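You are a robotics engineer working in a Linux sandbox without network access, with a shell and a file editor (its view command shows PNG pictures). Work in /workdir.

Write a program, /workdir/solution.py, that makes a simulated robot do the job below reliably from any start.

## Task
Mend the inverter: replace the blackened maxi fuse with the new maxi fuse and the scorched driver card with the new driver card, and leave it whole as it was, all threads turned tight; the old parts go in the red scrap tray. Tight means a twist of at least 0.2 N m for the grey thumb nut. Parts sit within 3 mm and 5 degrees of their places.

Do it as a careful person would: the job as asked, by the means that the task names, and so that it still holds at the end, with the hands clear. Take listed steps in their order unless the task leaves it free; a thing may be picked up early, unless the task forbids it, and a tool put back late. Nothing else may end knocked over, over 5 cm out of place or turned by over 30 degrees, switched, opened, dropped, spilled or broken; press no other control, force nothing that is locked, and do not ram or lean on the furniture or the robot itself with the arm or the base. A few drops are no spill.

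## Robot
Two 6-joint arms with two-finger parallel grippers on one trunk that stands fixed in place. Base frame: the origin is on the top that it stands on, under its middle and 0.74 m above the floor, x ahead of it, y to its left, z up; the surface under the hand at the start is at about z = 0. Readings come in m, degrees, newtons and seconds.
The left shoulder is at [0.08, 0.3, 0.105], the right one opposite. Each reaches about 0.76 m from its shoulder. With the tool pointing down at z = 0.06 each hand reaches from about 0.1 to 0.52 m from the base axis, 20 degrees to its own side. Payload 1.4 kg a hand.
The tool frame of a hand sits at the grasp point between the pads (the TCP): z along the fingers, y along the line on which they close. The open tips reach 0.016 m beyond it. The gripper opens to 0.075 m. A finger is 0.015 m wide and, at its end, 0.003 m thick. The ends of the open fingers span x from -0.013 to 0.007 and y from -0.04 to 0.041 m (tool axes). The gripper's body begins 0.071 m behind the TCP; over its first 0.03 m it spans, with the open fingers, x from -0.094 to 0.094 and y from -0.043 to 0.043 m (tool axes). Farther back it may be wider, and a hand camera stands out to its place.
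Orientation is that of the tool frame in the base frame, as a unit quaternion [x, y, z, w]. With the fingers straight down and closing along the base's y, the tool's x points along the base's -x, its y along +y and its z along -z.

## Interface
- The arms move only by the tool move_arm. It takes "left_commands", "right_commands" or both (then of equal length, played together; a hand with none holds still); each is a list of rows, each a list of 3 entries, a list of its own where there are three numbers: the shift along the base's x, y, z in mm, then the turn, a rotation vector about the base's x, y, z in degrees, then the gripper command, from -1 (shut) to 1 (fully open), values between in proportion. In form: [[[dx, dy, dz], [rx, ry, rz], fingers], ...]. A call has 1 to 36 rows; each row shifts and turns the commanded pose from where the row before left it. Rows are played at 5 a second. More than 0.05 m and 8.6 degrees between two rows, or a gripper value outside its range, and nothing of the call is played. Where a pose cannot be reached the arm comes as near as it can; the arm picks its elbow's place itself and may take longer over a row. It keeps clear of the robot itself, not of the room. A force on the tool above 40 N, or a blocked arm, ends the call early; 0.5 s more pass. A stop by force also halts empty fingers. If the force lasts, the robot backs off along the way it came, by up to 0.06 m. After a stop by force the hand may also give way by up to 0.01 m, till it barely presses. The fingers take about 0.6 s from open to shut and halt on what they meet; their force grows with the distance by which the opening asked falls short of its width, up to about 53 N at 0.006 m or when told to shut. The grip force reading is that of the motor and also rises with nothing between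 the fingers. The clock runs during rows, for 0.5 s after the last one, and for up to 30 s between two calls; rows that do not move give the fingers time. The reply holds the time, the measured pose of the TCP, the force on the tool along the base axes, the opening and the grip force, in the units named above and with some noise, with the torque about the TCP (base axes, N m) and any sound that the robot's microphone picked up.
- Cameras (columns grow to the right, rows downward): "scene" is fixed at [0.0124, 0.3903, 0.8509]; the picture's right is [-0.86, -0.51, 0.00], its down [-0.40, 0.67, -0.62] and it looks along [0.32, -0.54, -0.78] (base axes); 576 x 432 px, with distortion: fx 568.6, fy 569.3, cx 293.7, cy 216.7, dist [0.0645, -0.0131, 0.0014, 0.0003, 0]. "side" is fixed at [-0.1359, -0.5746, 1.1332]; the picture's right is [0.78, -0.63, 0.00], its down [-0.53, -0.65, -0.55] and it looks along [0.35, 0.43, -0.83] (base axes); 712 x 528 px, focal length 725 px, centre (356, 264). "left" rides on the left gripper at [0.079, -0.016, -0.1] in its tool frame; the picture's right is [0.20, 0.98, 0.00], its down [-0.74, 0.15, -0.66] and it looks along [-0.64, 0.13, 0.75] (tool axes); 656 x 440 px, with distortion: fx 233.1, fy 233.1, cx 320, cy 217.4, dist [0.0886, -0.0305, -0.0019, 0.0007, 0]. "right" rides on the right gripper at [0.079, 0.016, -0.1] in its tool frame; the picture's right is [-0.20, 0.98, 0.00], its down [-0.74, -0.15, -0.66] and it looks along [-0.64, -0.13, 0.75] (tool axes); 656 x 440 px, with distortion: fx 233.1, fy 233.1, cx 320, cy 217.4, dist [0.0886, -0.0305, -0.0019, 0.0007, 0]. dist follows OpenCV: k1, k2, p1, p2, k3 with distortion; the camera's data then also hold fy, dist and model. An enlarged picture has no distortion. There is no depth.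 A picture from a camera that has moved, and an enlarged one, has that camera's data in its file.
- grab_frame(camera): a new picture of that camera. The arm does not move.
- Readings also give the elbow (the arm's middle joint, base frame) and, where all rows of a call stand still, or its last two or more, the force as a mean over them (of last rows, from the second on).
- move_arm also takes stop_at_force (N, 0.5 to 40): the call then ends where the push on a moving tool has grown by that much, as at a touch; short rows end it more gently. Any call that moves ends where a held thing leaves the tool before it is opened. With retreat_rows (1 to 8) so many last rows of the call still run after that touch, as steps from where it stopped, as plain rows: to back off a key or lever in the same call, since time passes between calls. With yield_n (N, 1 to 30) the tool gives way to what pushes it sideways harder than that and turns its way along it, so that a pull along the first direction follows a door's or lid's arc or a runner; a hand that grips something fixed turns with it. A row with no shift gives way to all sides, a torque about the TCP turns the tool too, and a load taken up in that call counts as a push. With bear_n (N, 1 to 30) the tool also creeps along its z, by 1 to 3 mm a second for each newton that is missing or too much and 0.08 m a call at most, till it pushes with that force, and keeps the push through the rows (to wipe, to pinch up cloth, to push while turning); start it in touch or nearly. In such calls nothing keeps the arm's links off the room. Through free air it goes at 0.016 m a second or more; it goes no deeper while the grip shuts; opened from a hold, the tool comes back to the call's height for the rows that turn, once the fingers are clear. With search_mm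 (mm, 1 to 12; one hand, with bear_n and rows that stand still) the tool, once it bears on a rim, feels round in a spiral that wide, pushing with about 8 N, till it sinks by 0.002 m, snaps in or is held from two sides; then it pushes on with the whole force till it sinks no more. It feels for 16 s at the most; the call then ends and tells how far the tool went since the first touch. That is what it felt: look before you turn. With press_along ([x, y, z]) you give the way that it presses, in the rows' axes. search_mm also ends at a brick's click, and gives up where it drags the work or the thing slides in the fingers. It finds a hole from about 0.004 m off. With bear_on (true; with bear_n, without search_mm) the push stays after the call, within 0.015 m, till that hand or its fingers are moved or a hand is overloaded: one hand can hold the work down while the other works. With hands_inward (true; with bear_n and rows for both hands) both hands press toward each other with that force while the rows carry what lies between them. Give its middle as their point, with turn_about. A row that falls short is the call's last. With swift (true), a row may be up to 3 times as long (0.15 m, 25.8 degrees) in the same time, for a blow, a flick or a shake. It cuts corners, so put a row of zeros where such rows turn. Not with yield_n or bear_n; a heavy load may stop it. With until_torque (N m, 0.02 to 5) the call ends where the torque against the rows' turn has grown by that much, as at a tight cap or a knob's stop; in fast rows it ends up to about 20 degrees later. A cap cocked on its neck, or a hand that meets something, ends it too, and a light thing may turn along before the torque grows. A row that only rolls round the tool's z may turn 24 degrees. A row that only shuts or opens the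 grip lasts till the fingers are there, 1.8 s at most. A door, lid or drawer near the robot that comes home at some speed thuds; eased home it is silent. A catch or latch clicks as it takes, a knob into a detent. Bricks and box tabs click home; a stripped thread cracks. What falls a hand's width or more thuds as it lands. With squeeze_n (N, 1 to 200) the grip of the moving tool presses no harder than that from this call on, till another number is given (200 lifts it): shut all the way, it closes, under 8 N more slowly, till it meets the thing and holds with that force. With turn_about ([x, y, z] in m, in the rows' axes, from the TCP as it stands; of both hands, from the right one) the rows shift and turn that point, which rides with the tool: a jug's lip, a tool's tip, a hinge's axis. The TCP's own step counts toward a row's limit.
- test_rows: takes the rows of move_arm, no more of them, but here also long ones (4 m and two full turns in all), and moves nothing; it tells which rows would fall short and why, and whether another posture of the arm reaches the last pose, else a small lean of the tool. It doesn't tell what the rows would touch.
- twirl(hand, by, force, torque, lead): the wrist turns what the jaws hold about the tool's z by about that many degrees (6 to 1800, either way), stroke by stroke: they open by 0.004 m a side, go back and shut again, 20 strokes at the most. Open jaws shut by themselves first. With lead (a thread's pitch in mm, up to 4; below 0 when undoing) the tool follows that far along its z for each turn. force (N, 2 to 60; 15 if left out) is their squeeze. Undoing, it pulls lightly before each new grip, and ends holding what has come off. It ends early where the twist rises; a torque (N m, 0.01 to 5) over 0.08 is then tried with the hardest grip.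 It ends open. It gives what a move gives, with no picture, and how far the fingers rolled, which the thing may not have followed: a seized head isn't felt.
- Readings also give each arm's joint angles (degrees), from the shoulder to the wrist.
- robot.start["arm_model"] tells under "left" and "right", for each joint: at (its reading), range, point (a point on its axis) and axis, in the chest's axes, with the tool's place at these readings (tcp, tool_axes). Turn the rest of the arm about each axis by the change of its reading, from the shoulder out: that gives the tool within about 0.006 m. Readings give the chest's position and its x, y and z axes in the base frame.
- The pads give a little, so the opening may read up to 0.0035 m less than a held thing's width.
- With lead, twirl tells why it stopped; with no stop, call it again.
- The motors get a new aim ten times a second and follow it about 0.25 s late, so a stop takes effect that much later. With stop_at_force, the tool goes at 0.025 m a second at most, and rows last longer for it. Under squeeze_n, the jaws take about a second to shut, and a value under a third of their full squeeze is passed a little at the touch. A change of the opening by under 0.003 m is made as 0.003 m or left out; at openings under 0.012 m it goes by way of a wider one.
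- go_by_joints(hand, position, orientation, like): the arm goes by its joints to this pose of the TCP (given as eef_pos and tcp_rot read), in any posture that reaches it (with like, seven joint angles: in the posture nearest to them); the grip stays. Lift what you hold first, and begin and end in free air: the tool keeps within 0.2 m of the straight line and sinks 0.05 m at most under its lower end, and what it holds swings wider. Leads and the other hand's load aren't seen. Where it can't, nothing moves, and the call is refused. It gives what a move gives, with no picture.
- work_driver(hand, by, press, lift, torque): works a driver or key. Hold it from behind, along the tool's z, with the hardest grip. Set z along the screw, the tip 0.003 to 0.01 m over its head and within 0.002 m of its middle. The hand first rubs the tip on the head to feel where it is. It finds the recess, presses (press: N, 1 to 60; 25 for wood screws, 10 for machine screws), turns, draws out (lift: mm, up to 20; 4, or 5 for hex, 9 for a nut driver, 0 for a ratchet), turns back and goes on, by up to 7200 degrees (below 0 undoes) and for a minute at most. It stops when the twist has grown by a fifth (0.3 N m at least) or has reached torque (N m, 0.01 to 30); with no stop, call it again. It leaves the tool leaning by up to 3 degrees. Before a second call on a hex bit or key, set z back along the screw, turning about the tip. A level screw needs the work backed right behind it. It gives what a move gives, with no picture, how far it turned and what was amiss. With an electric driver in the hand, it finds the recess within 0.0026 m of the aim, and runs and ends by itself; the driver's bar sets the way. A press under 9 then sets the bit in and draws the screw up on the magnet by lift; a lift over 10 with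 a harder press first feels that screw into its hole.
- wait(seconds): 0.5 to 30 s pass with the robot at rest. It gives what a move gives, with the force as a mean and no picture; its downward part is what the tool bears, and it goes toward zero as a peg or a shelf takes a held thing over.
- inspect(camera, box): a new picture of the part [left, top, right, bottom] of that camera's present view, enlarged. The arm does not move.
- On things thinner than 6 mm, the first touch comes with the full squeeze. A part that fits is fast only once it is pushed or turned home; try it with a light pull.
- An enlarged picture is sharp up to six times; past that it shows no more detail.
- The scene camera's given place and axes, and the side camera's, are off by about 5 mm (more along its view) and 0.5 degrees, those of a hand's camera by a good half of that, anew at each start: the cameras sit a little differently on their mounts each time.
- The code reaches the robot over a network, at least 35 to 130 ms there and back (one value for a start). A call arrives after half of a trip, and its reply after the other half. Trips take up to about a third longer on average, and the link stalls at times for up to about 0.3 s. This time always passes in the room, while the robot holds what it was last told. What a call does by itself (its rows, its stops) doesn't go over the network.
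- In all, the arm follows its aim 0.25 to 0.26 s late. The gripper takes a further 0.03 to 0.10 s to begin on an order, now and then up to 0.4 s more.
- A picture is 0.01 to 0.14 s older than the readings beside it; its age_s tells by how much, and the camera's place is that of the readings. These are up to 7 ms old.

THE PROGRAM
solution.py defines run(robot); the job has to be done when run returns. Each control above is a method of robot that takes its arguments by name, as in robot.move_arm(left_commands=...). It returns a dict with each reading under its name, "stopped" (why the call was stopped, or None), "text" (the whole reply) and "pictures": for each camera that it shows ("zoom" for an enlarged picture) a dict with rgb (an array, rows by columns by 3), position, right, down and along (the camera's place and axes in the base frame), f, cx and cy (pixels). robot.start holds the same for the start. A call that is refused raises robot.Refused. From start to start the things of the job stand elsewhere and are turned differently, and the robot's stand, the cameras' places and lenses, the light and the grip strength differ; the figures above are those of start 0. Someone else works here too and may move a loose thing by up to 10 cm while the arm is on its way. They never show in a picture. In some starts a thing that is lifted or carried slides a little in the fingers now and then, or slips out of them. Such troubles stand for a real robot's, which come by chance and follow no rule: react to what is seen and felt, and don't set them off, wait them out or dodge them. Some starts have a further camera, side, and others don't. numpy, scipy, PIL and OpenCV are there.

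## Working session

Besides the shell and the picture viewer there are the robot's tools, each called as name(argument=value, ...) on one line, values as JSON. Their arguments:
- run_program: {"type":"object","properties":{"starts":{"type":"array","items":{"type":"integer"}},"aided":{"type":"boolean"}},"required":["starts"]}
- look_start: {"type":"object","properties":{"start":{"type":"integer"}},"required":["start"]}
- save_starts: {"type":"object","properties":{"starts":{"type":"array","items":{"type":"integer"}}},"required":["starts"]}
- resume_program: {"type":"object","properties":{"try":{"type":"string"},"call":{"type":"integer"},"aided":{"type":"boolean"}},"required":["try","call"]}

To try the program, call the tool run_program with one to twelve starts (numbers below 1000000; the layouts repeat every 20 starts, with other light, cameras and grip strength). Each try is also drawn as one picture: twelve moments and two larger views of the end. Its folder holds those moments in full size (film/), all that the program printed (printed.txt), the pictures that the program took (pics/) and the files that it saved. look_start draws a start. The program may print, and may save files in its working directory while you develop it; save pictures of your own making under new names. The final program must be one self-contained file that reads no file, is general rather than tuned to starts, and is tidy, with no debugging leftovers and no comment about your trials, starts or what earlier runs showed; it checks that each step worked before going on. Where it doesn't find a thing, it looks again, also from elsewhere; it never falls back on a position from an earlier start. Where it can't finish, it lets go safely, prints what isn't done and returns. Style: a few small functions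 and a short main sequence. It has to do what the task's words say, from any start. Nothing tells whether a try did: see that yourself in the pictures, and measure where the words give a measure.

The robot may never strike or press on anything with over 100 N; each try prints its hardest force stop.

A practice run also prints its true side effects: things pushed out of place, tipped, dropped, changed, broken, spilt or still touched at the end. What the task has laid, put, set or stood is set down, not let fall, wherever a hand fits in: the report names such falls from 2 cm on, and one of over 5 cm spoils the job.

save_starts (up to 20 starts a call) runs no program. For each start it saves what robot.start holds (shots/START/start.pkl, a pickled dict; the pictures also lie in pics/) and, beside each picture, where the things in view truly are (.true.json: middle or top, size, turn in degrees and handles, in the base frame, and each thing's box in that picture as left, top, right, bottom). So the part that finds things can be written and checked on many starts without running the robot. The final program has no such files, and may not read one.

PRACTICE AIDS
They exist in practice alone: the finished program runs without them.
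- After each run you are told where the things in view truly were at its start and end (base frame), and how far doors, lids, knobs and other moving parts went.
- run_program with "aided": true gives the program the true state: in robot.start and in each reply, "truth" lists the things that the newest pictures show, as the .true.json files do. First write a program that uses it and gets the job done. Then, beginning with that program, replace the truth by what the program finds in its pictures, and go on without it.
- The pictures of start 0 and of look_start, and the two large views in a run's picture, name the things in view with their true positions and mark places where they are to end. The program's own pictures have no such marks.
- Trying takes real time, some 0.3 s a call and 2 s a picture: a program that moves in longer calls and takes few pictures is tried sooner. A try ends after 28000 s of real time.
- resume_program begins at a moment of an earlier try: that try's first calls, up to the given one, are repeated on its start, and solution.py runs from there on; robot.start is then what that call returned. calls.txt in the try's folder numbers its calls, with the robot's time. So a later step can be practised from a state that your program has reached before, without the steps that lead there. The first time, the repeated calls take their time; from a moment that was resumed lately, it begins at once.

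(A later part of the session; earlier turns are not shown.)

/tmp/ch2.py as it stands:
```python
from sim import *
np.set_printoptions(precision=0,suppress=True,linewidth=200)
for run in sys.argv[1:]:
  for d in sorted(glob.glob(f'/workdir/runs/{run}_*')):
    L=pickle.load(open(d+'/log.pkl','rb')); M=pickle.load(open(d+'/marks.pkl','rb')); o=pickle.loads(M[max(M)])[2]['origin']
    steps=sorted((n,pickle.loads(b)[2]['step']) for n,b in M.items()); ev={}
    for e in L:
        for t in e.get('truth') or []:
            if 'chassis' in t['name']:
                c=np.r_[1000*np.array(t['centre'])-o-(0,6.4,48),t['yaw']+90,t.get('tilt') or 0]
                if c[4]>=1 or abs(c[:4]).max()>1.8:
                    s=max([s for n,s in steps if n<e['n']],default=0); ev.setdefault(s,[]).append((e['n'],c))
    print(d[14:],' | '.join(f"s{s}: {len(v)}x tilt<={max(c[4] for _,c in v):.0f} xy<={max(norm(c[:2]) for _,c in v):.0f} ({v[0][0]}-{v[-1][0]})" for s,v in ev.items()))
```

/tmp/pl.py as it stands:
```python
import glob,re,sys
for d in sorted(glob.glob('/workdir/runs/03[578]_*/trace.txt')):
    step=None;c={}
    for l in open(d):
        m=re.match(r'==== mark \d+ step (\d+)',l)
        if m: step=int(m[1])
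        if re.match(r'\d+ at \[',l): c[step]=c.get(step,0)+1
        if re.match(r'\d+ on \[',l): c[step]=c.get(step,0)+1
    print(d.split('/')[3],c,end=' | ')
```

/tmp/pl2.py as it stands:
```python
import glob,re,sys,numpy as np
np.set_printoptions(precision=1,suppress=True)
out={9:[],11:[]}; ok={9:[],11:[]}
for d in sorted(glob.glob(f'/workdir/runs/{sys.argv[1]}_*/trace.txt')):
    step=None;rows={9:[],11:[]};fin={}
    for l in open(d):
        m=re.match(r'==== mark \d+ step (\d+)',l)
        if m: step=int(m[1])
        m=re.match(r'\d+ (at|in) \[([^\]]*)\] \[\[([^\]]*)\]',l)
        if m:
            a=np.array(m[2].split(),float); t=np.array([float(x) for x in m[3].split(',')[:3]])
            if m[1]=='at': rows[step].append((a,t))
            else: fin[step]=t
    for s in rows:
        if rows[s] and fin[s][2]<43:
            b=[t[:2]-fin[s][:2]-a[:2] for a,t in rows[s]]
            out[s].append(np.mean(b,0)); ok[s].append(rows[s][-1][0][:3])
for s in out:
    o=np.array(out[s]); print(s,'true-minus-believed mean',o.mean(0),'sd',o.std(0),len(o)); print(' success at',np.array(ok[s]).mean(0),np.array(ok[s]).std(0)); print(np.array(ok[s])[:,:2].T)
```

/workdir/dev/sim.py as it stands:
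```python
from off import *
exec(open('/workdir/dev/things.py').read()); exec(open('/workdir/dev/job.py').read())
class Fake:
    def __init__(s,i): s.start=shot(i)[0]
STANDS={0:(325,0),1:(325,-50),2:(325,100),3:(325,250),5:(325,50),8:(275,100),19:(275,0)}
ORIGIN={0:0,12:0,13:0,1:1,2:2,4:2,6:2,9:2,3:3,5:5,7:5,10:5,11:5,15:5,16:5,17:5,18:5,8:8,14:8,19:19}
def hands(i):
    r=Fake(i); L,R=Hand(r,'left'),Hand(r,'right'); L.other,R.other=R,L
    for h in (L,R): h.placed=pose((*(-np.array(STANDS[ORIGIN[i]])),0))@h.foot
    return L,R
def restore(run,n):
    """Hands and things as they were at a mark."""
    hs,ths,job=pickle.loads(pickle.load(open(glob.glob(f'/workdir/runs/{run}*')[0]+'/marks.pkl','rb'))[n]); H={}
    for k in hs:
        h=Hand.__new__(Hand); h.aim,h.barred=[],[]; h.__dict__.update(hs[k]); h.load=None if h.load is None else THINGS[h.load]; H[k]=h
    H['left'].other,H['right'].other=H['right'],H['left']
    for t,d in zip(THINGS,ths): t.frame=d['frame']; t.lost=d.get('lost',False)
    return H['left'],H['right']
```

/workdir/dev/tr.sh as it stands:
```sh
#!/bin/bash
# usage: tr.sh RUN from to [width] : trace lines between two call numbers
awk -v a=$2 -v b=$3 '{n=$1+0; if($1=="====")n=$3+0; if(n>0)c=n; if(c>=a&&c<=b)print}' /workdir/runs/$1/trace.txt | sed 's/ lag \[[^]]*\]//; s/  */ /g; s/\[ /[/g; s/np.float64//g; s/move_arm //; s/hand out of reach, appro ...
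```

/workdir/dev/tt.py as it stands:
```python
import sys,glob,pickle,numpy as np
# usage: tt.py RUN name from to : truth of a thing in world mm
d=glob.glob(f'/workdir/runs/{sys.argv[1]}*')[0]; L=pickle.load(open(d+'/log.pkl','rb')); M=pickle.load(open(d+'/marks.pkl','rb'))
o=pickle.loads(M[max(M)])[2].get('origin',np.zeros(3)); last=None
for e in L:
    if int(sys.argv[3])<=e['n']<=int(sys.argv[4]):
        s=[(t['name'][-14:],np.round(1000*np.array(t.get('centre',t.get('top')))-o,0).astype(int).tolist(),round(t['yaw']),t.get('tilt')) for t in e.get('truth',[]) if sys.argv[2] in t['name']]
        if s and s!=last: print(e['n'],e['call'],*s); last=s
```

run_program(starts=[154,141,145,142,156,140,127,130,131,138,135,126], aided=true)

```text
start 154: the program ran to its end; ended at 1771 s after 1164 calls; force stops 0; side effects: none; picture: runs/039_start154/film.png
truly, at the start (base frame, m): inverter guard middle [0.275, 0.1, 0.069], turned -90.0 degrees; inverter cover middle [0.275, 0.1, 0.067], turned -90.0 degrees; new maxi fuse middle [0.168, -0.057, 0.013], turned -101.0 degrees; new driver card middle [0.263, -0.146, 0.012], turned -111.0 degrees; grey thumb nut middle [0.224, 0.186, 0.088], turned -90.0 degrees; grey thumb nut middle [0.326, 0.186, 0.088], turned -90.0 degrees; grey thumb nut middle [0.223, 0.014, 0.088], turned -90.0 degrees; grey thumb nut middle [0.326, 0.014, 0.088], turned -90.0 degrees; inv scrap top [0.355, -0.102, 0.012], turned -177.0 degrees; red scrap tray middle [0.355, -0.102, 0.021], turned -177.0 degrees; repair kit board middle [0.325, 0.1, 0.011], turned -90.0 degrees; inverter chassis middle [0.275, 0.106, 0.048], turned -90.0 degrees; inverter leaflet middle [0.593, 0.1, 0.133], turned -90.0 degrees
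truly, at the end (base frame, m): inverter guard middle [0.276, 0.1, 0.069], turned -90.0 degrees; inverter cover middle [0.275, 0.1, 0.067], turned -90.0 degrees; new maxi fuse middle [0.251, 0.13, 0.038], turned -90.0 degrees; new driver card middle [0.253, 0.076, 0.041], turned -90.0 degrees; grey thumb nut middle [0.224, 0.186, 0.088], turned -22.0 degrees; grey thumb nut middle [0.327, 0.186, 0.088], turned -33.0 degrees; grey thumb nut middle [0.224, 0.013, 0.088], turned -116.0 degrees; grey thumb nut middle [0.327, 0.013, 0.088], turned -101.0 degrees; blackened maxi fuse middle [0.317, -0.109, 0.017], turned -65.0 degrees; scorched driver card middle [0.388, -0.109, 0.016], turned -167.0 degrees; inv scrap top [0.355, -0.102, 0.012], turned -177.0 degrees; red scrap tray middle [0.355, -0.102, 0.021], turned -177.0 degrees; inverter chassis middle [0.275, 0.106, 0.048], turned -90.0 degrees; repair kit board middle [0.325, 0.1, 0.011], turned -90.0 degrees; inverter leaflet middle [0.593, 0.1, 0.133], turned -90.0 degrees
done 1164 1771.5 cpu 52

start 141: the program ran to its end; ended at 1891 s after 1224 calls; force stops 0; side effects: none; picture: runs/039_start141/film.png
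truly, at the start (base frame, m): inverter guard middle [0.325, -0.05, 0.069], turned -90.0 degrees; inverter cover middle [0.325, -0.05, 0.067], turned -90.0 degrees; new maxi fuse middle [0.29, -0.186, 0.013], turned 96.0 degrees; new driver card middle [0.261, -0.348, 0.012], turned -106.0 degrees; grey thumb nut middle [0.274, 0.036, 0.088], turned -90.0 degrees; grey thumb nut middle [0.376, 0.036, 0.088], turned -90.0 degrees; grey thumb nut middle [0.273, -0.136, 0.088], turned -90.0 degrees; grey thumb nut middle [0.376, -0.136, 0.088], turned -90.0 degrees; inv scrap top [0.409, -0.252, 0.012], turned 118.0 degrees; red scrap tray middle [0.409, -0.252, 0.021], turned 118.0 degrees; repair kit board middle [0.375, -0.05, 0.011], turned -90.0 degrees; inverter chassis middle [0.325, -0.044, 0.048], turned -90.0 degrees; inverter leaflet middle [0.643, -0.05, 0.133], turned -90.0 degrees
truly, at the end (base frame, m): inverter guard middle [0.326, -0.05, 0.069], turned -90.0 degrees; inverter cover middle [0.325, -0.05, 0.067], turned -90.0 degrees; new maxi fuse middle [0.302, -0.02, 0.037], turned -90.0 degrees; new driver card middle [0.304, -0.075, 0.041], turned -90.0 degrees; grey thumb nut middle [0.274, 0.036, 0.088], turned -61.0 degrees; grey thumb nut middle [0.377, 0.036, 0.088], turned -24.0 degrees; grey thumb nut middle [0.274, -0.137, 0.088], turned -84.0 degrees; grey thumb nut middle [0.377, -0.137, 0.088], turned -49.0 degrees; blackened maxi fuse middle [0.427, -0.284, 0.017], turned -171.0 degrees; scorched driver card middle [0.392, -0.221, 0.016], turned -153.0 degrees; inv scrap top [0.409, -0.252, 0.012], turned 118.0 degrees; inverter chassis middle [0.326, -0.044, 0.048], turned -90.0 degrees; red scrap tray middle [0.409, -0.252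, 0.021], turned 118.0 degrees; repair kit board middle [0.375, -0.05, 0.011], turned -90.0 degrees
done 1224 1890.8 cpu 53

start 145: the program ran to its end; ended at 1856 s after 1219 calls; force stops 0; side effects: none; picture: runs/039_start145/film.png
truly, at the start (base frame, m): inverter guard middle [0.325, 0.05, 0.069], turned -90.0 degrees; inverter cover middle [0.325, 0.05, 0.067], turned -90.0 degrees; new maxi fuse middle [0.123, -0.098, 0.005], turned 88.0 degrees; new driver card middle [0.234, -0.247, 0.012], turned 167.0 degrees; grey thumb nut middle [0.274, 0.136, 0.088], turned -90.0 degrees; grey thumb nut middle [0.376, 0.136, 0.088], turned -90.0 degrees; grey thumb nut middle [0.273, -0.036, 0.088], turned -90.0 degrees; grey thumb nut middle [0.376, -0.036, 0.088], turned -90.0 degrees; inv scrap top [0.357, -0.165, 0.012], turned -90.0 degrees; red scrap tray middle [0.357, -0.165, 0.021], turned -90.0 degrees; inverter chassis middle [0.325, 0.056, 0.048], turned -90.0 degrees; repair kit board middle [0.375, 0.05, 0.011], turned -90.0 degrees; inverter leaflet middle [0.643, 0.05, 0.133], turned -90.0 degrees
truly, at the end (base frame, m): inverter guard middle [0.326, 0.05, 0.069], turned -90.0 degrees; inverter cover middle [0.325, 0.05, 0.067], turned -90.0 degrees; new maxi fuse middle [0.301, 0.08, 0.038], turned -90.0 degrees; new driver card middle [0.303, 0.026, 0.041], turned -90.0 degrees; grey thumb nut middle [0.274, 0.137, 0.088], turned -43.0 degrees; grey thumb nut middle [0.377, 0.136, 0.088], turned -60.0 degrees; grey thumb nut middle [0.273, -0.036, 0.088], turned -38.0 degrees; grey thumb nut middle [0.376, -0.037, 0.088], turned -48.0 degrees; blackened maxi fuse middle [0.348, -0.151, 0.017], turned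 -35.0 degrees; scorched driver card middle [0.349, -0.186, 0.016], turned -144.0 degrees; inv scrap top [0.357, -0.165, 0.012], turned -90.0 degrees; red scrap tray middle [0.357, -0.165, 0.021], turned -90.0 degrees; inverter chassis middle [0.325, 0.056, 0.048], turned -90.0 degrees; repair kit board middle [0.375, 0.05, 0.011], turned -90.0 degrees
done 1219 1855.8 cpu 50

start 142: the program ran to its end; ended at 1829 s after 1176 calls; force stops 0; side effects: none; picture: runs/039_start142/film.png
truly, at the start (base frame, m): inverter guard middle [0.325, 0.1, 0.069], turned -90.0 degrees; inverter cover middle [0.325, 0.1, 0.067], turned -90.0 degrees; new maxi fuse middle [0.232, -0.064, 0.013], turned -56.0 degrees; new driver card middle [0.258, -0.218, 0.012], turned 12.0 degrees; grey thumb nut middle [0.274, 0.186, 0.088], turned -90.0 degrees; grey thumb nut middle [0.376, 0.186, 0.088], turned -90.0 degrees; grey thumb nut middle [0.273, 0.014, 0.088], turned -90.0 degrees; grey thumb nut middle [0.376, 0.014, 0.088], turned -90.0 degrees; inv scrap top [0.381, -0.074, 0.012], turned -88.0 degrees; inverter chassis middle [0.325, 0.106, 0.048], turned -90.0 degrees; repair kit board middle [0.375, 0.1, 0.011], turned -90.0 degrees; red scrap tray middle [0.381, -0.074, 0.021], turned -88.0 degrees; inverter leaflet middle [0.643, 0.1, 0.133], turned -90.0 degrees
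truly, at the end (base frame, m): inverter guard middle [0.326, 0.1, 0.069], turned -90.0 degrees; inverter cover middle [0.326, 0.1, 0.067], turned -90.0 degrees; new maxi fuse middle [0.302, 0.129, 0.038], turned -90.0 degrees; new driver card middle [0.304, 0.076, 0.041], turned -90.0 degrees; grey thumb nut middle [0.274, 0.186, 0.088], turned -63.0 degrees; grey thumb nut middle [0.377, 0.186, 0.088], turned -66.0 degrees; grey thumb nut middle [0.274, 0.013, 0.088], turned -61.0 degrees; grey thumb nut middle [0.377, 0.013, 0.088], turned 174.0 degrees; blackened maxi fuse middle [0.388, -0.042, 0.017], turned -43.0 degrees; scorched driver card middle [0.384, -0.111, 0.016], turned -165.0 degrees; inv scrap top [0.381, -0.074, 0.012], turned -88.0 degrees; inverter chassis middle [0.326, 0.106, 0.048], turned -90.0 degrees; red scrap tray middle [0.381, -0.074, 0.021], turned -88.0 degrees; repair kit board middle [0.375, 0.1, 0.011], turned -90.0 degrees
done 1176 1829.3 cpu 51

start 156: the program ran to its end; ended at 1844 s after 1209 calls; force stops 0; side effects: none; picture: runs/039_start156/film.png
truly, at the start (base frame, m): inverter guard middle [0.325, 0.05, 0.069], turned -90.0 degrees; inverter cover middle [0.325, 0.05, 0.067], turned -90.0 degrees; new maxi fuse middle [0.233, -0.125, 0.013], turned -112.0 degrees; new driver card middle [0.261, -0.286, 0.012], turned -164.0 degrees; grey thumb nut middle [0.274, 0.136, 0.088], turned -90.0 degrees; grey thumb nut middle [0.376, 0.136, 0.088], turned -90.0 degrees; grey thumb nut middle [0.273, -0.036, 0.088], turned -90.0 degrees; grey thumb nut middle [0.376, -0.036, 0.088], turned -90.0 degrees; inv scrap top [0.413, -0.146, 0.012], turned 146.0 degrees; red scrap tray middle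 [0.413, -0.146, 0.021], turned 146.0 degrees; inverter chassis middle [0.325, 0.056, 0.048], turned -90.0 degrees; repair kit board middle [0.375, 0.05, 0.011], turned -90.0 degrees; inverter leaflet middle [0.643, 0.05, 0.133], turned -90.0 degrees
truly, at the end (base frame, m): inverter guard middle [0.326, 0.05, 0.069], turned -90.0 degrees; inverter cover middle [0.325, 0.05, 0.067], turned -90.0 degrees; new maxi fuse middle [0.302, 0.08, 0.038], turned -90.0 degrees; new driver card middle [0.303, 0.026, 0.041], turned -90.0 degrees; grey thumb nut middle [0.274, 0.137, 0.088], turned -44.0 degrees; grey thumb nut middle [0.377, 0.136, 0.088], turned -20.0 degrees; grey thumb nut middle [0.274, -0.036, 0.088], turned -64.0 degrees; grey thumb nut middle [0.377, -0.037, 0.088], turned 79.0 degrees; blackened maxi fuse middle [0.406, -0.126, 0.017], turned -76.0 degrees; scorched driver card middle [0.433, -0.167, 0.016], turned -172.0 degrees; inv scrap top [0.413, -0.146, 0.012], turned 146.0 degrees; inverter chassis middle [0.326, 0.056, 0.048], turned -90.0 degrees; red scrap tray middle [0.413, -0.146, 0.021], turned 146.0 degrees; repair kit board middle [0.375, 0.05, 0.011], turned -90.0 degrees
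done 1209 1843.9 cpu 57

start 140: the program ran to its end; ended at 1793 s after 1194 calls; force stops 0; side effects: none; picture: runs/039_start140/film.png
truly, at the start (base frame, m): inverter guard middle [0.325, 0.0, 0.069], turned -90.0 degrees; inverter cover middle [0.325, 0.0, 0.067], turned -90.0 degrees; new maxi fuse middle [0.237, -0.144, 0.013], turned -103.0 degrees; new driver card middle [0.181, -0.296, 0.007], turned 58.0 degrees; grey thumb nut middle [0.274, 0.086, 0.088], turned -90.0 degrees; grey thumb nut middle [0.376, 0.086, 0.088], turned -90.0 degrees; grey thumb nut middle [0.273, -0.086, 0.088], turned -90.0 degrees; grey thumb nut middle [0.376, -0.086, 0.088], turned -90.0 degrees; inv scrap top [0.395, -0.187, 0.012], turned 138.0 degrees; red scrap tray middle [0.395, -0.187, 0.021], turned 138.0 degrees; inverter chassis middle [0.325, 0.006, 0.048], turned -90.0 degrees; repair kit board middle [0.375, 0.0, 0.011], turned -90.0 degrees; inverter leaflet middle [0.646, -0.037, 0.133], turned -91.0 degrees
truly, at the end (base frame, m): inverter guard middle [0.326, 0.0, 0.069], turned -90.0 degrees; inverter cover middle [0.325, 0.0, 0.067], turned -90.0 degrees; new maxi fuse middle [0.301, 0.03, 0.038], turned -90.0 degrees; new driver card middle [0.303, -0.024, 0.041], turned -90.0 degrees; grey thumb nut middle [0.274, 0.086, 0.088], turned -51.0 degrees; grey thumb nut middle [0.377, 0.086, 0.088], turned -113.0 degrees; grey thumb nut middle [0.274, -0.087, 0.088], turned -54.0 degrees; grey thumb nut middle [0.377, -0.087, 0.088], turned -97.0 degrees; blackened maxi fuse middle [0.367, -0.179, 0.017], turned -35.0 degrees; scorched driver card middle [0.414, -0.214, 0.016], turned 177.0 degrees; inv scrap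 top [0.395, -0.187, 0.012], turned 138.0 degrees; inverter chassis middle [0.325, 0.006, 0.048], turned -90.0 degrees; red scrap tray middle [0.395, -0.187, 0.021], turned 138.0 degrees; repair kit board middle [0.375, 0.0, 0.011], turned -90.0 degrees
done 1194 1793.3 cpu 52

start 127: the program ran to its end; ended at 1979 s after 1226 calls; force stops 0; side effects: none; picture: runs/039_start127/film.png
truly, at the start (base frame, m): inverter guard middle [0.325, 0.05, 0.069], turned -90.0 degrees; inverter cover middle [0.325, 0.05, 0.067], turned -90.0 degrees; new maxi fuse middle [0.118, -0.082, 0.005], turned 138.0 degrees; new driver card middle [0.315, -0.181, 0.012], turned -63.0 degrees; grey thumb nut middle [0.274, 0.136, 0.088], turned -90.0 degrees; grey thumb nut middle [0.376, 0.136, 0.088], turned -90.0 degrees; grey thumb nut middle [0.273, -0.036, 0.088], turned -90.0 degrees; grey thumb nut middle [0.376, -0.036, 0.088], turned -90.0 degrees; inv scrap top [0.402, -0.156, 0.012], turned 82.0 degrees; red scrap tray middle [0.402, -0.156, 0.021], turned 82.0 degrees; inverter chassis middle [0.325, 0.056, 0.048], turned -90.0 degrees; repair kit board middle [0.375, 0.05, 0.011], turned -90.0 degrees; inverter leaflet middle [0.644, 0.067, 0.133], turned -90.0 degrees
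truly, at the end (base frame, m): inverter guard middle [0.325, 0.05, 0.069], turned -90.0 degrees; inverter cover middle [0.325, 0.05, 0.067], turned -90.0 degrees; new maxi fuse middle [0.301, 0.079, 0.038], turned -90.0 degrees; new driver card middle [0.303, 0.026, 0.041], turned -90.0 degrees; grey thumb nut middle [0.273, 0.136, 0.088], turned -40.0 degrees; grey thumb nut middle [0.376, 0.136, 0.088], turned 74.0 degrees; grey thumb nut middle [0.274, -0.037, 0.088], turned -64.0 degrees; grey thumb nut middle [0.377, -0.037, 0.088], turned -129.0 degrees; blackened maxi fuse middle [0.392, -0.198, 0.017], turned -21.0 degrees; scorched driver card middle [0.409, -0.143, 0.016], turned -170.0 degrees; inv scrap top [0.402, -0.156, 0.012], turned 81.0 degrees; red scrap tray middle [0.402, -0.156, 0.021], turned 81.0 degrees; inverter chassis middle [0.325, 0.056, 0.048], turned -90.0 degrees; repair kit board middle [0.375, 0.05, 0.011], turned -90.0 degrees
done 1226 1978.5 cpu 52

start 130: the program ran to its end; ended at 1887 s after 1279 calls; force stops 0; side effects: none; picture: runs/039_start130/film.png
truly, at the start (base frame, m): inverter guard middle [0.325, 0.05, 0.069], turned -90.0 degrees; inverter cover middle [0.325, 0.05, 0.067], turned -90.0 degrees; new maxi fuse middle [0.287, -0.137, 0.013], turned -5.0 degrees; new driver card middle [0.19, -0.225, 0.008], turned 127.0 degrees; grey thumb nut middle [0.273, 0.136, 0.088], turned -90.0 degrees; grey thumb nut middle [0.376, 0.136, 0.088], turned -90.0 degrees; grey thumb nut middle [0.273, -0.036, 0.088], turned -90.0 degrees; grey thumb nut middle [0.376, -0.036, 0.088], turned -90.0 degrees; inv scrap top [0.381, -0.144, 0.012], turned -128.0 degrees; red scrap tray middle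 [0.381, -0.144, 0.021], turned -128.0 degrees; inverter chassis middle [0.325, 0.057, 0.048], turned -90.0 degrees; repair kit board middle [0.375, 0.05, 0.011], turned -90.0 degrees; inverter leaflet middle [0.643, 0.05, 0.133], turned -90.0 degrees
truly, at the end (base frame, m): inverter guard middle [0.325, 0.05, 0.069], turned -90.0 degrees; inverter cover middle [0.325, 0.05, 0.067], turned -90.0 degrees; new maxi fuse middle [0.301, 0.079, 0.038], turned -90.0 degrees; grey thumb nut middle [0.274, 0.136, 0.088], turned -28.0 degrees; grey thumb nut middle [0.377, 0.136, 0.088], turned -47.0 degrees; grey thumb nut middle [0.274, -0.037, 0.088], turned -51.0 degrees; grey thumb nut middle [0.377, -0.037, 0.088], turned -36.0 degrees; blackened maxi fuse middle [0.414, -0.118, 0.017], turned -69.0 degrees; scorched driver card middle [0.365, -0.176, 0.016], turned -173.0 degrees; inv scrap top [0.381, -0.144, 0.012], turned -129.0 degrees; red scrap tray middle [0.381, -0.144, 0.021], turned -129.0 degrees; inverter chassis middle [0.325, 0.056, 0.048], turned -90.0 degrees; repair kit board middle [0.375, 0.05, 0.011], turned -90.0 degrees
done 1279 1886.8 cpu 57

start 131: the program ran to its end; ended at 1940 s after 1287 calls; force stops 0; side effects: none; picture: runs/039_start131/film.png
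truly, at the start (base frame, m): inverter guard middle [0.325, 0.05, 0.069], turned -90.0 degrees; inverter cover middle [0.325, 0.05, 0.067], turned -90.0 degrees; new maxi fuse middle [0.292, -0.115, 0.013], turned -19.0 degrees; new driver card middle [0.232, -0.176, 0.013], turned -116.0 degrees; grey thumb nut middle [0.274, 0.136, 0.088], turned -90.0 degrees; grey thumb nut middle [0.376, 0.136, 0.088], turned -90.0 degrees; grey thumb nut middle [0.274, -0.036, 0.088], turned -90.0 degrees; grey thumb nut middle [0.376, -0.036, 0.088], turned -90.0 degrees; inv scrap top [0.408, -0.125, 0.012], turned 22.0 degrees; red scrap tray middle [0.408, -0.125, 0.021], turned 22.0 degrees; inverter chassis middle [0.325, 0.056, 0.048], turned -90.0 degrees; repair kit board middle [0.375, 0.05, 0.011], turned -90.0 degrees; inverter leaflet middle [0.643, 0.05, 0.133], turned -90.0 degrees
truly, at the end (base frame, m): inverter guard middle [0.325, 0.05, 0.069], turned -90.0 degrees; inverter cover middle [0.325, 0.05, 0.067], turned -90.0 degrees; new maxi fuse middle [0.301, 0.08, 0.038], turned -90.0 degrees; new driver card middle [0.303, 0.026, 0.041], turned -90.0 degrees; grey thumb nut middle [0.274, 0.137, 0.088], turned -39.0 degrees; grey thumb nut middle [0.377, 0.136, 0.088], turned -111.0 degrees; grey thumb nut middle [0.273, -0.036, 0.088], turned -47.0 degrees; grey thumb nut middle [0.376, -0.037, 0.088], turned -90.0 degrees; blackened maxi fuse middle [0.375, -0.142, 0.017], turned -24.0 degrees; scorched driver card middle [0.431, -0.111, 0.016], turned -136.0 degrees; inv scrap top [0.408, -0.125, 0.012], turned 22.0 degrees; inverter chassis middle [0.325, 0.056, 0.048], turned -90.0 degrees; red scrap tray middle [0.408, -0.125, 0.021], turned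 22.0 degrees; repair kit board middle [0.375, 0.05, 0.011], turned -90.0 degrees
done 1287 1939.5 cpu 61

start 138: the program ran to its end; ended at 1985 s after 1284 calls; force stops 0; side effects: none; picture: runs/039_start138/film.png
truly, at the start (base frame, m): inverter guard middle [0.325, 0.05, 0.069], turned -90.0 degrees; inverter cover middle [0.325, 0.05, 0.067], turned -90.0 degrees; new maxi fuse middle [0.194, -0.133, 0.007], turned -116.0 degrees; new driver card middle [0.229, -0.237, 0.012], turned 57.0 degrees; grey thumb nut middle [0.274, 0.136, 0.088], turned -90.0 degrees; grey thumb nut middle [0.376, 0.136, 0.088], turned -90.0 degrees; grey thumb nut middle [0.273, -0.036, 0.088], turned -90.0 degrees; grey thumb nut middle [0.376, -0.036, 0.088], turned -90.0 degrees; inv scrap top [0.357, -0.165, 0.012], turned -90.0 degrees; red scrap tray middle [0.357, -0.165, 0.021], turned -90.0 degrees; inverter chassis middle [0.325, 0.056, 0.048], turned -90.0 degrees; repair kit board middle [0.375, 0.05, 0.011], turned -90.0 degrees; inverter leaflet middle [0.643, 0.05, 0.133], turned -90.0 degrees
truly, at the end (base frame, m): inverter guard middle [0.325, 0.05, 0.069], turned -90.0 degrees; inverter cover middle [0.325, 0.05, 0.067], turned -90.0 degrees; new maxi fuse middle [0.301, 0.079, 0.038], turned -90.0 degrees; new driver card middle [0.303, 0.026, 0.041], turned -90.0 degrees; grey thumb nut middle [0.274, 0.136, 0.088], turned -46.0 degrees; grey thumb nut middle [0.377, 0.136, 0.088], turned -58.0 degrees; grey thumb nut middle [0.273, -0.037, 0.088], turned -48.0 degrees; grey thumb nut middle [0.376, -0.037, 0.088], turned 126.0 degrees; blackened maxi fuse middle [0.374, -0.183, 0.017], turned -80.0 degrees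; scorched driver card middle [0.359, -0.149, 0.016], turned -171.0 degrees; inv scrap top [0.357, -0.165, 0.012], turned -90.0 degrees; red scrap tray middle [0.357, -0.165, 0.021], turned -90.0 degrees; inverter chassis middle [0.325, 0.056, 0.048], turned -90.0 degrees; repair kit board middle [0.375, 0.05, 0.011], turned -90.0 degrees
done 1284 1984.7 cpu 57

start 135: the program ran to its end; ended at 1827 s after 1216 calls; force stops 0; side effects: none; picture: runs/039_start135/film.png
truly, at the start (base frame, m): inverter guard middle [0.325, 0.05, 0.069], turned -90.0 degrees; inverter cover middle [0.325, 0.05, 0.067], turned -90.0 degrees; new maxi fuse middle [0.185, -0.15, 0.005], turned 87.0 degrees; new driver card middle [0.225, -0.198, 0.012], turned 87.0 degrees; grey thumb nut middle [0.274, 0.136, 0.088], turned -90.0 degrees; grey thumb nut middle [0.376, 0.136, 0.088], turned -90.0 degrees; grey thumb nut middle [0.273, -0.036, 0.088], turned -90.0 degrees; grey thumb nut middle [0.376, -0.036, 0.088], turned -90.0 degrees; inv scrap top [0.373, -0.132, 0.012], turned -165.0 degrees; red scrap tray middle [0.373, -0.132, 0.021], turned -165.0 degrees; inverter chassis middle [0.325, 0.056, 0.048], turned -90.0 degrees; repair kit board middle [0.375, 0.05, 0.011], turned -90.0 degrees; inverter leaflet middle [0.643, 0.05, 0.133], turned -90.0 degrees
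truly, at the end (base frame, m): inverter guard middle [0.325, 0.05, 0.069], turned -90.0 degrees; inverter cover middle [0.325, 0.049, 0.067], turned -90.0 degrees; new maxi fuse middle [0.301, 0.079, 0.038], turned -90.0 degrees; new driver card middle [0.303, 0.026, 0.041], turned -90.0 degrees; grey thumb nut middle [0.274, 0.136, 0.088], turned -48.0 degrees; grey thumb nut middle [0.377, 0.136, 0.088], turned -50.0 degrees; grey thumb nut middle [0.273, -0.037, 0.088], turned -49.0 degrees; grey thumb nut middle [0.376, -0.037, 0.088], turned 40.0 degrees; blackened maxi fuse middle [0.41, -0.12, 0.017], turned -77.0 degrees; scorched driver card middle [0.34, -0.146, 0.016], turned -167.0 degrees; inv scrap top [0.373, -0.132, 0.012], turned -165.0 degrees; red scrap tray middle [0.373, -0.132, 0.021], turned -165.0 degrees; inverter chassis middle [0.325, 0.056, 0.048], turned -90.0 degrees; repair kit board middle [0.375, 0.05, 0.011], turned -90.0 degrees
done 1216 1826.6 cpu 49

start 126: the program ran to its end; ended at 2119 s after 1361 calls; force stops 0; side effects: none; picture: runs/039_start126/film.png
truly, at the start (base frame, m): inverter guard middle [0.325, 0.1, 0.069], turned -90.0 degrees; inverter cover middle [0.325, 0.1, 0.067], turned -90.0 degrees; new maxi fuse middle [0.206, -0.112, 0.012], turned -56.0 degrees; new driver card middle [0.288, -0.212, 0.012], turned -163.0 degrees; grey thumb nut middle [0.274, 0.186, 0.088], turned -90.0 degrees; grey thumb nut middle [0.376, 0.186, 0.088], turned -90.0 degrees; grey thumb nut middle [0.273, 0.014, 0.088], turned -90.0 degrees; grey thumb nut middle [0.376, 0.014, 0.088], turned -90.0 degrees; inv scrap top [0.357, -0.115, 0.012], turned -90.0 degrees; red scrap tray middle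 [0.357, -0.115, 0.021], turned -90.0 degrees; inverter chassis middle [0.325, 0.106, 0.048], turned -90.0 degrees; repair kit board middle [0.375, 0.1, 0.011], turned -90.0 degrees; inverter leaflet middle [0.643, 0.1, 0.133], turned -90.0 degrees
truly, at the end (base frame, m): inverter guard middle [0.326, 0.101, 0.069], turned -90.0 degrees; inverter cover middle [0.325, 0.1, 0.067], turned -90.0 degrees; new maxi fuse middle [0.301, 0.13, 0.037], turned -90.0 degrees; new driver card middle [0.303, 0.076, 0.041], turned -90.0 degrees; grey thumb nut middle [0.274, 0.187, 0.088], turned 45.0 degrees; grey thumb nut middle [0.377, 0.186, 0.088], turned -23.0 degrees; grey thumb nut middle [0.273, 0.014, 0.088], turned -39.0 degrees; grey thumb nut middle [0.376, 0.014, 0.088], turned 39.0 degrees; blackened maxi fuse middle [0.337, -0.091, 0.017], turned -45.0 degrees; scorched driver card middle [0.362, -0.15, 0.016], turned -170.0 degrees; inv scrap top [0.357, -0.115, 0.012], turned -90.0 degrees; red scrap tray middle [0.357, -0.115, 0.021], turned -90.0 degrees; inverter chassis middle [0.325, 0.107, 0.048], turned -90.0 degrees; repair kit board middle [0.375, 0.1, 0.011], turned -90.0 degrees
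9 553 Trouble: the right arm was stopped on its way.
done 1361 2119.1 cpu 59
```

```bash
cd /workdir && export PYTHONPATH=$PYTHONPATH:/workdir/dev && sed -i "s/03\[578\]/039/" /tmp/pl.py && python3 /tmp/pl.py; echo; python3 /tmp/pl2.py 039; python3 /tmp/ch2.py 039 | cut -c1-150; python3 dev/tt.py 039_start130 "new driver" 1 1300 | tail -3; dev/tr.sh 039_start126 535 600 170 | head -60
```

```text
039_start126 {9: 6, 11: 1, 12: 2, 13: 1} | 039_start127 {9: 1, 11: 3, 12: 1, 13: 1} | 039_start130 {9: 1, 11: 3, 12: 1, 13: 1} | 039_start131 {9: 2, 11: 3, 12: 4, 13: 1} | 039_start135 {9: 1, 11: 3, 12: 1, 13: 1} | 039_start138 {9: 2, 11: 3, 12: 1, 13: 1} | 039_start140 {9: 1, 11: 1, 12: 1, 13: 1} | 039_start141 {9: 1, 11: 1, 12: 1, 13: 1} | 039_start142 {9: 1, 11: 1, 12: 1, 13: 1} | 039_start145 {9: 3, 11: 5, 12: 1, 13: 1} | 039_start154 {9: 2, 11: 1, 12: 1, 13: 1} | 039_start156 {9: 1, 11: 5, 12: 1, 13: 1} | 
9 true-minus-believed mean [ 0.3 -0.5] sd [0.5 0.7] 12
 success at [-0.2  1.  12.9] [0.6 0.7 0.7]
[[ 0.1 -0.2  0.5  0.6 -0.7  0.3  0.2 -0.8 -0.3 -0.5 -1.5 -0. ]
 [ 0.5  0.5  1.2  1.9  1.   0.2  1.7  1.3  0.8 -0.6  1.8  1.2]]
11 true-minus-believed mean [ 0.5 -0.8] sd [0.4 0.9] 12
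 success at [-0.2  0.2  9.4] [0.5 1.1 1.2]
[[-0.8 -0.2  1.  -0.3 -0.8 -0.3  0.2  0.  -0.9 -0.   0.  -0.3]
 [ 1.1 -0.7 -0.5 -1.2  0.6 -1.7  0.8  0.   0.7  2.6 -0.2  0.7]]
039_start126 
039_start127 
039_start130 s5: 1x tilt<=1 xy<=0 (368-368)
039_start131 s5: 1x tilt<=1 xy<=1 (373-373)
039_start135 
039_start138 s9: 1x tilt<=1 xy<=0 (607-607)
039_start140 
039_start141 s3: 2x tilt<=1 xy<=0 (214-215)
039_start142 s17: 2x tilt<=1 xy<=1 (1092-1102)
039_start145 
039_start154 
039_start156 
728 move_arm ('ew driver card', [-22, -24, 41], -90, 0)
848 move_arm ('ew driver card', [-21, -24, 41], -90, 0)
849 move_arm ('ew driver card', [-22, -24, 41], -90, 0)
535 seen tray 0.83 [32.4 -215.1 33. -0.8 0.6 -90.2] change [-0.4 -0.2 -0. ] [0.1 0.1 -0.1]
536 covered 806 l p[30.7 -217.2 140.9] F [7.9 -8.9 4.4] w 75.0 0.1
==== mark 536 step 9 fit the new fuse t=844
537 travel l p[-95.2 283.8 156.6] e[-2.8 -1.2 6.6][-0. -0.7 -0.2] F [3.1 -0.8 2.5] w 75.0 0.1
chose gap 5.1 cost 2.0 43.2 yaw 36 pitch 0 [-115.6 -208.1 23.1] ((28.8),)
539 travel r p[-114.6 -207.1 52.3] e[1. 1. -0.9][-0.1 0.1 -0.1] F [1.1 0.4 2.2] w 43.7 0.2
540 fix r 197 [0.3 -0.1 -0.1 -0.2 -0.1 0.1]
541 seen new fuse 0.86 [-135.1 -220.4 8.2 23.5 -101.5 32.2] change [-3.2 -0.5 1.1] [1.1 0.6 -0.7]
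542 glide r p[-117.8 -208.6 43.1] e[1. 0.1 0.8][0. -0.1 -0.1] F [4.5 2.5 0.9] w 43.7 0.2
543 settle True r p[-119. -208.4 42.3] e[-0.3 0.2 0. ][-0.1 -0. 0. ] F [1.1 0. 2.3] w 43.7 0.0
544 glide r p[-118.6 -208.3 24.9] e[0.1 0.4 0.7][-0.1 -0. 0. ] F [-1.2 -0.2 3.4] w 43.7 0.1
545 jaws 0 r p[-118.6 -208.3 24.4] F [-1.4 0.7 4.3] w 28.6 53.4
546 glide r p[-119.1 -210.4 53.7] e[-0.6 -2.2 -0.7][-0.1 0.2 -0.1] F [-1.2 0.9 -3.2] w 28.6 54.1
chose gap 5.3 cost -4.3 46.6 yaw -165 pitch -12 [-190.8 -236.1 18.9] 
549 travel r p[-192.7 -236.2 30.7] e[-1.9 -0.1 -1.2][-0.1 0.2 0.5] F [-1. -0.4 2.1] w 28.6 54.0
550 fix r 2 [-0.3 -1.2 0.3 0.3 -0.1 0. ]
551 seen new fuse 0.81 [-169.1 -231.7 18.9 -120. -13.1 -118. ] change [0.6 0.2 -0.2] [1.5 0.9 -0.7]
551 settle True r p[-192.7 -236.2 30.7] e[-1.2 -0. -1.2][1.5 1.2 -0.2] F [-1. -0.4 2.1] w 28.6 54.0
552 !! right OOR: row 1 (row 1: the arm would meet the robot's body; short by 0.003 m and 0.0 degrees)
Trouble: the right arm was stopped on its way.
556 glide r p[-193.7 -234.9 136.2] e[-0.7 2.1 -1.8][0.6 0.5 0. ] F [2.1 -0.2 -2.6] w 28.6 53.8
chose gap 4.7 cost -4.2 46.6 yaw -60 pitch -12 [-172.9 -247.1 18.9] 
558 travel r p[-173. -248.1 31.2] e[-0. -1. -0.8][-0.4 -0. 0.2] F [0.2 -0.3 2.9] w 28.6 53.7
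559 fix r 32 [-2.8 3. 5.1 -0.2 -0.1 -0.1]
560 seen new fuse 0.89 [-183.5 -226.2 20. -47.2 -80.4 -46.6] change [-0.1 0.1 0.3] [0.3 0.6 0.1]
560 settle True r p[-173. -248.1 31.2] e[-0. -0.9 -0.6][-0.1 0.5 0.3] F [0.2 -0.3 2.9] w 28.6 53.7
561 glide r p[-172.3 -244.1 22.6] e[0.6 3.1 9.9][0.6 0.7 -0.1] F [2.1 -6.4 16.7] w 28.6 54.6
562 jaws 47 r p[-167.6 -240. 26.5] F [0.7 0.2 -0.1] w 46.6 0.1
563 glide r p[-163.6 -239.4 134.9] e[4. 0.6 -3.1][-0.1 -0.3 -0.1] F [-3.5 0.1 -2.3] w 46.6 0.1
chose gap 6.0 cost 0.0 43.2 yaw -241 pitch 35 [-171.3 -242.3 16.1] ((28.8),)
565 travel r p[-172.6 -241.7 44.8] e[-1.3 0.6 -1.3][-0.3 0.2 0.6] F [-0.3 -0.3 2.3] w 43.7 0.0
566 fix r 122 [-0.8 0.2 -0.6 -0.5 -0.7 0.2]
567 seen new fuse 0.93 [-183.9 -220. 8.3 -47.6 -79.5 -46.7] change [-1.2 1.9 3.7] [0.1 1.3 -0.1]
568 glide r p[-172.9 -238.7 39.2] e[-0.3 1.7 1.4][0.3 -0.3 0.1] F [4.6 -0.2 1.4] w 43.7 0.0
572 settle True r p[-172.3 -240.7 37.7] e[0.2 -0.3 -0.1][-0.1 -0.2 -1. ] F [-2.8 -1. 0.2] w 43.7 0.0
573 glide r p[-172.1 -243.2 21.1] e[0.4 -2.8 1.2][-0.7 0.6 -1.2] F [-0.2 0.1 8.9] w 43.7 0.1
574 jaws 0 r p[-172.9 -243. 20.7] F [0.3 -0.9 8.1] w 27.8 54.7
575 glide r p[-172.6 -246.3 46.9] e[0.4 -3.3 -3.8][-0.4 0.4 -0.7] F [-1.2 2.3 -4.5] w 27.8 53.8
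==== mark 575 hand_over t=913
chose gap 15.0 cost 0.0 50 yaw -260 pitch 64 [-162.8 -154.5 120. ] 
578 travel r p[-160.7 -154.8 118.4] e[2.1 -0.2 -1.6][-0.6 -0.1 -0.6] F [1.2 -0.6 2.5] w 27.8 54.1
579 seen new fuse 0.83 [-164.7 -126.2 120. -43.3 -49.7 -72.9] change [-1. 0.4 0.3] [-0.5 0.8 -1.8]
chose gap 8.0 cost -4.0 26.96 yaw -171 pitch 6 [-163. -122.1 122.1] 
582 travel l p[-170.4 -69.9 149.8] e[0.2 0.4 -1.5][0.4 0.5 0.2] F [2.3 2.3 2.7] w 27.1 0.1
583 glide l p[-170.8 -69.5 153.4] e[-0.1 0.7 2.2][-0.2 -0.3 -0.1] F [2.1 -0.9 1.9] w 27.1 0.2
584 seen new fuse 0.88 [-165.4 -124.3 114.2 -42.4 -50.9 -72.4] change [-0.5 1.9 -5.7] [-0.2 -0.9 0.9]
585 glide l p[-167.4 -97.2 126.7] e[0.2 0.5 -2. ][0.5 0.4 -0.1] F [1. 3. 2.7] w 27.1 0.0
586 seen new fuse 0.84 [-166.5 -125.2 114.7 -43.6 -51.1 -72.6] change [-1.3 -1. 0.7] [-0.9 0.2 -0.6]
587 glide l p[-168.2 -107.2 122.6] e[-1.1 -0.1 -1.6][0.8 0.2 0. ] F [0.7 1.9 2.7] w 27.1 0.1
588 seen new fuse 0.73 [-166.3 -124.7 113.5 -43.5 -51.1 -72.4] change [0.2 0.5 -1.2] [0. 0. 0.2]
595 settle False l p[-165.4 -106.1 122.3] e[1.5 0.5 -0.7][0.7 0.3 0.4] F [-0.7 -2.4 -0.3] w 27.1 0.2
596 glide l p[-163.8 -118.7 112.7] e[0.9 1.9 -2.9][0.8 0.3 0.1] F [2. 2.7 3.2] w 27.1 0.0
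597 seen new fuse 0.71 [-167.3 -126. 112.6 -43.8 -51. -72.7] change [-1. -1.2 -0.9] [-0.1 0. -0.4]
```

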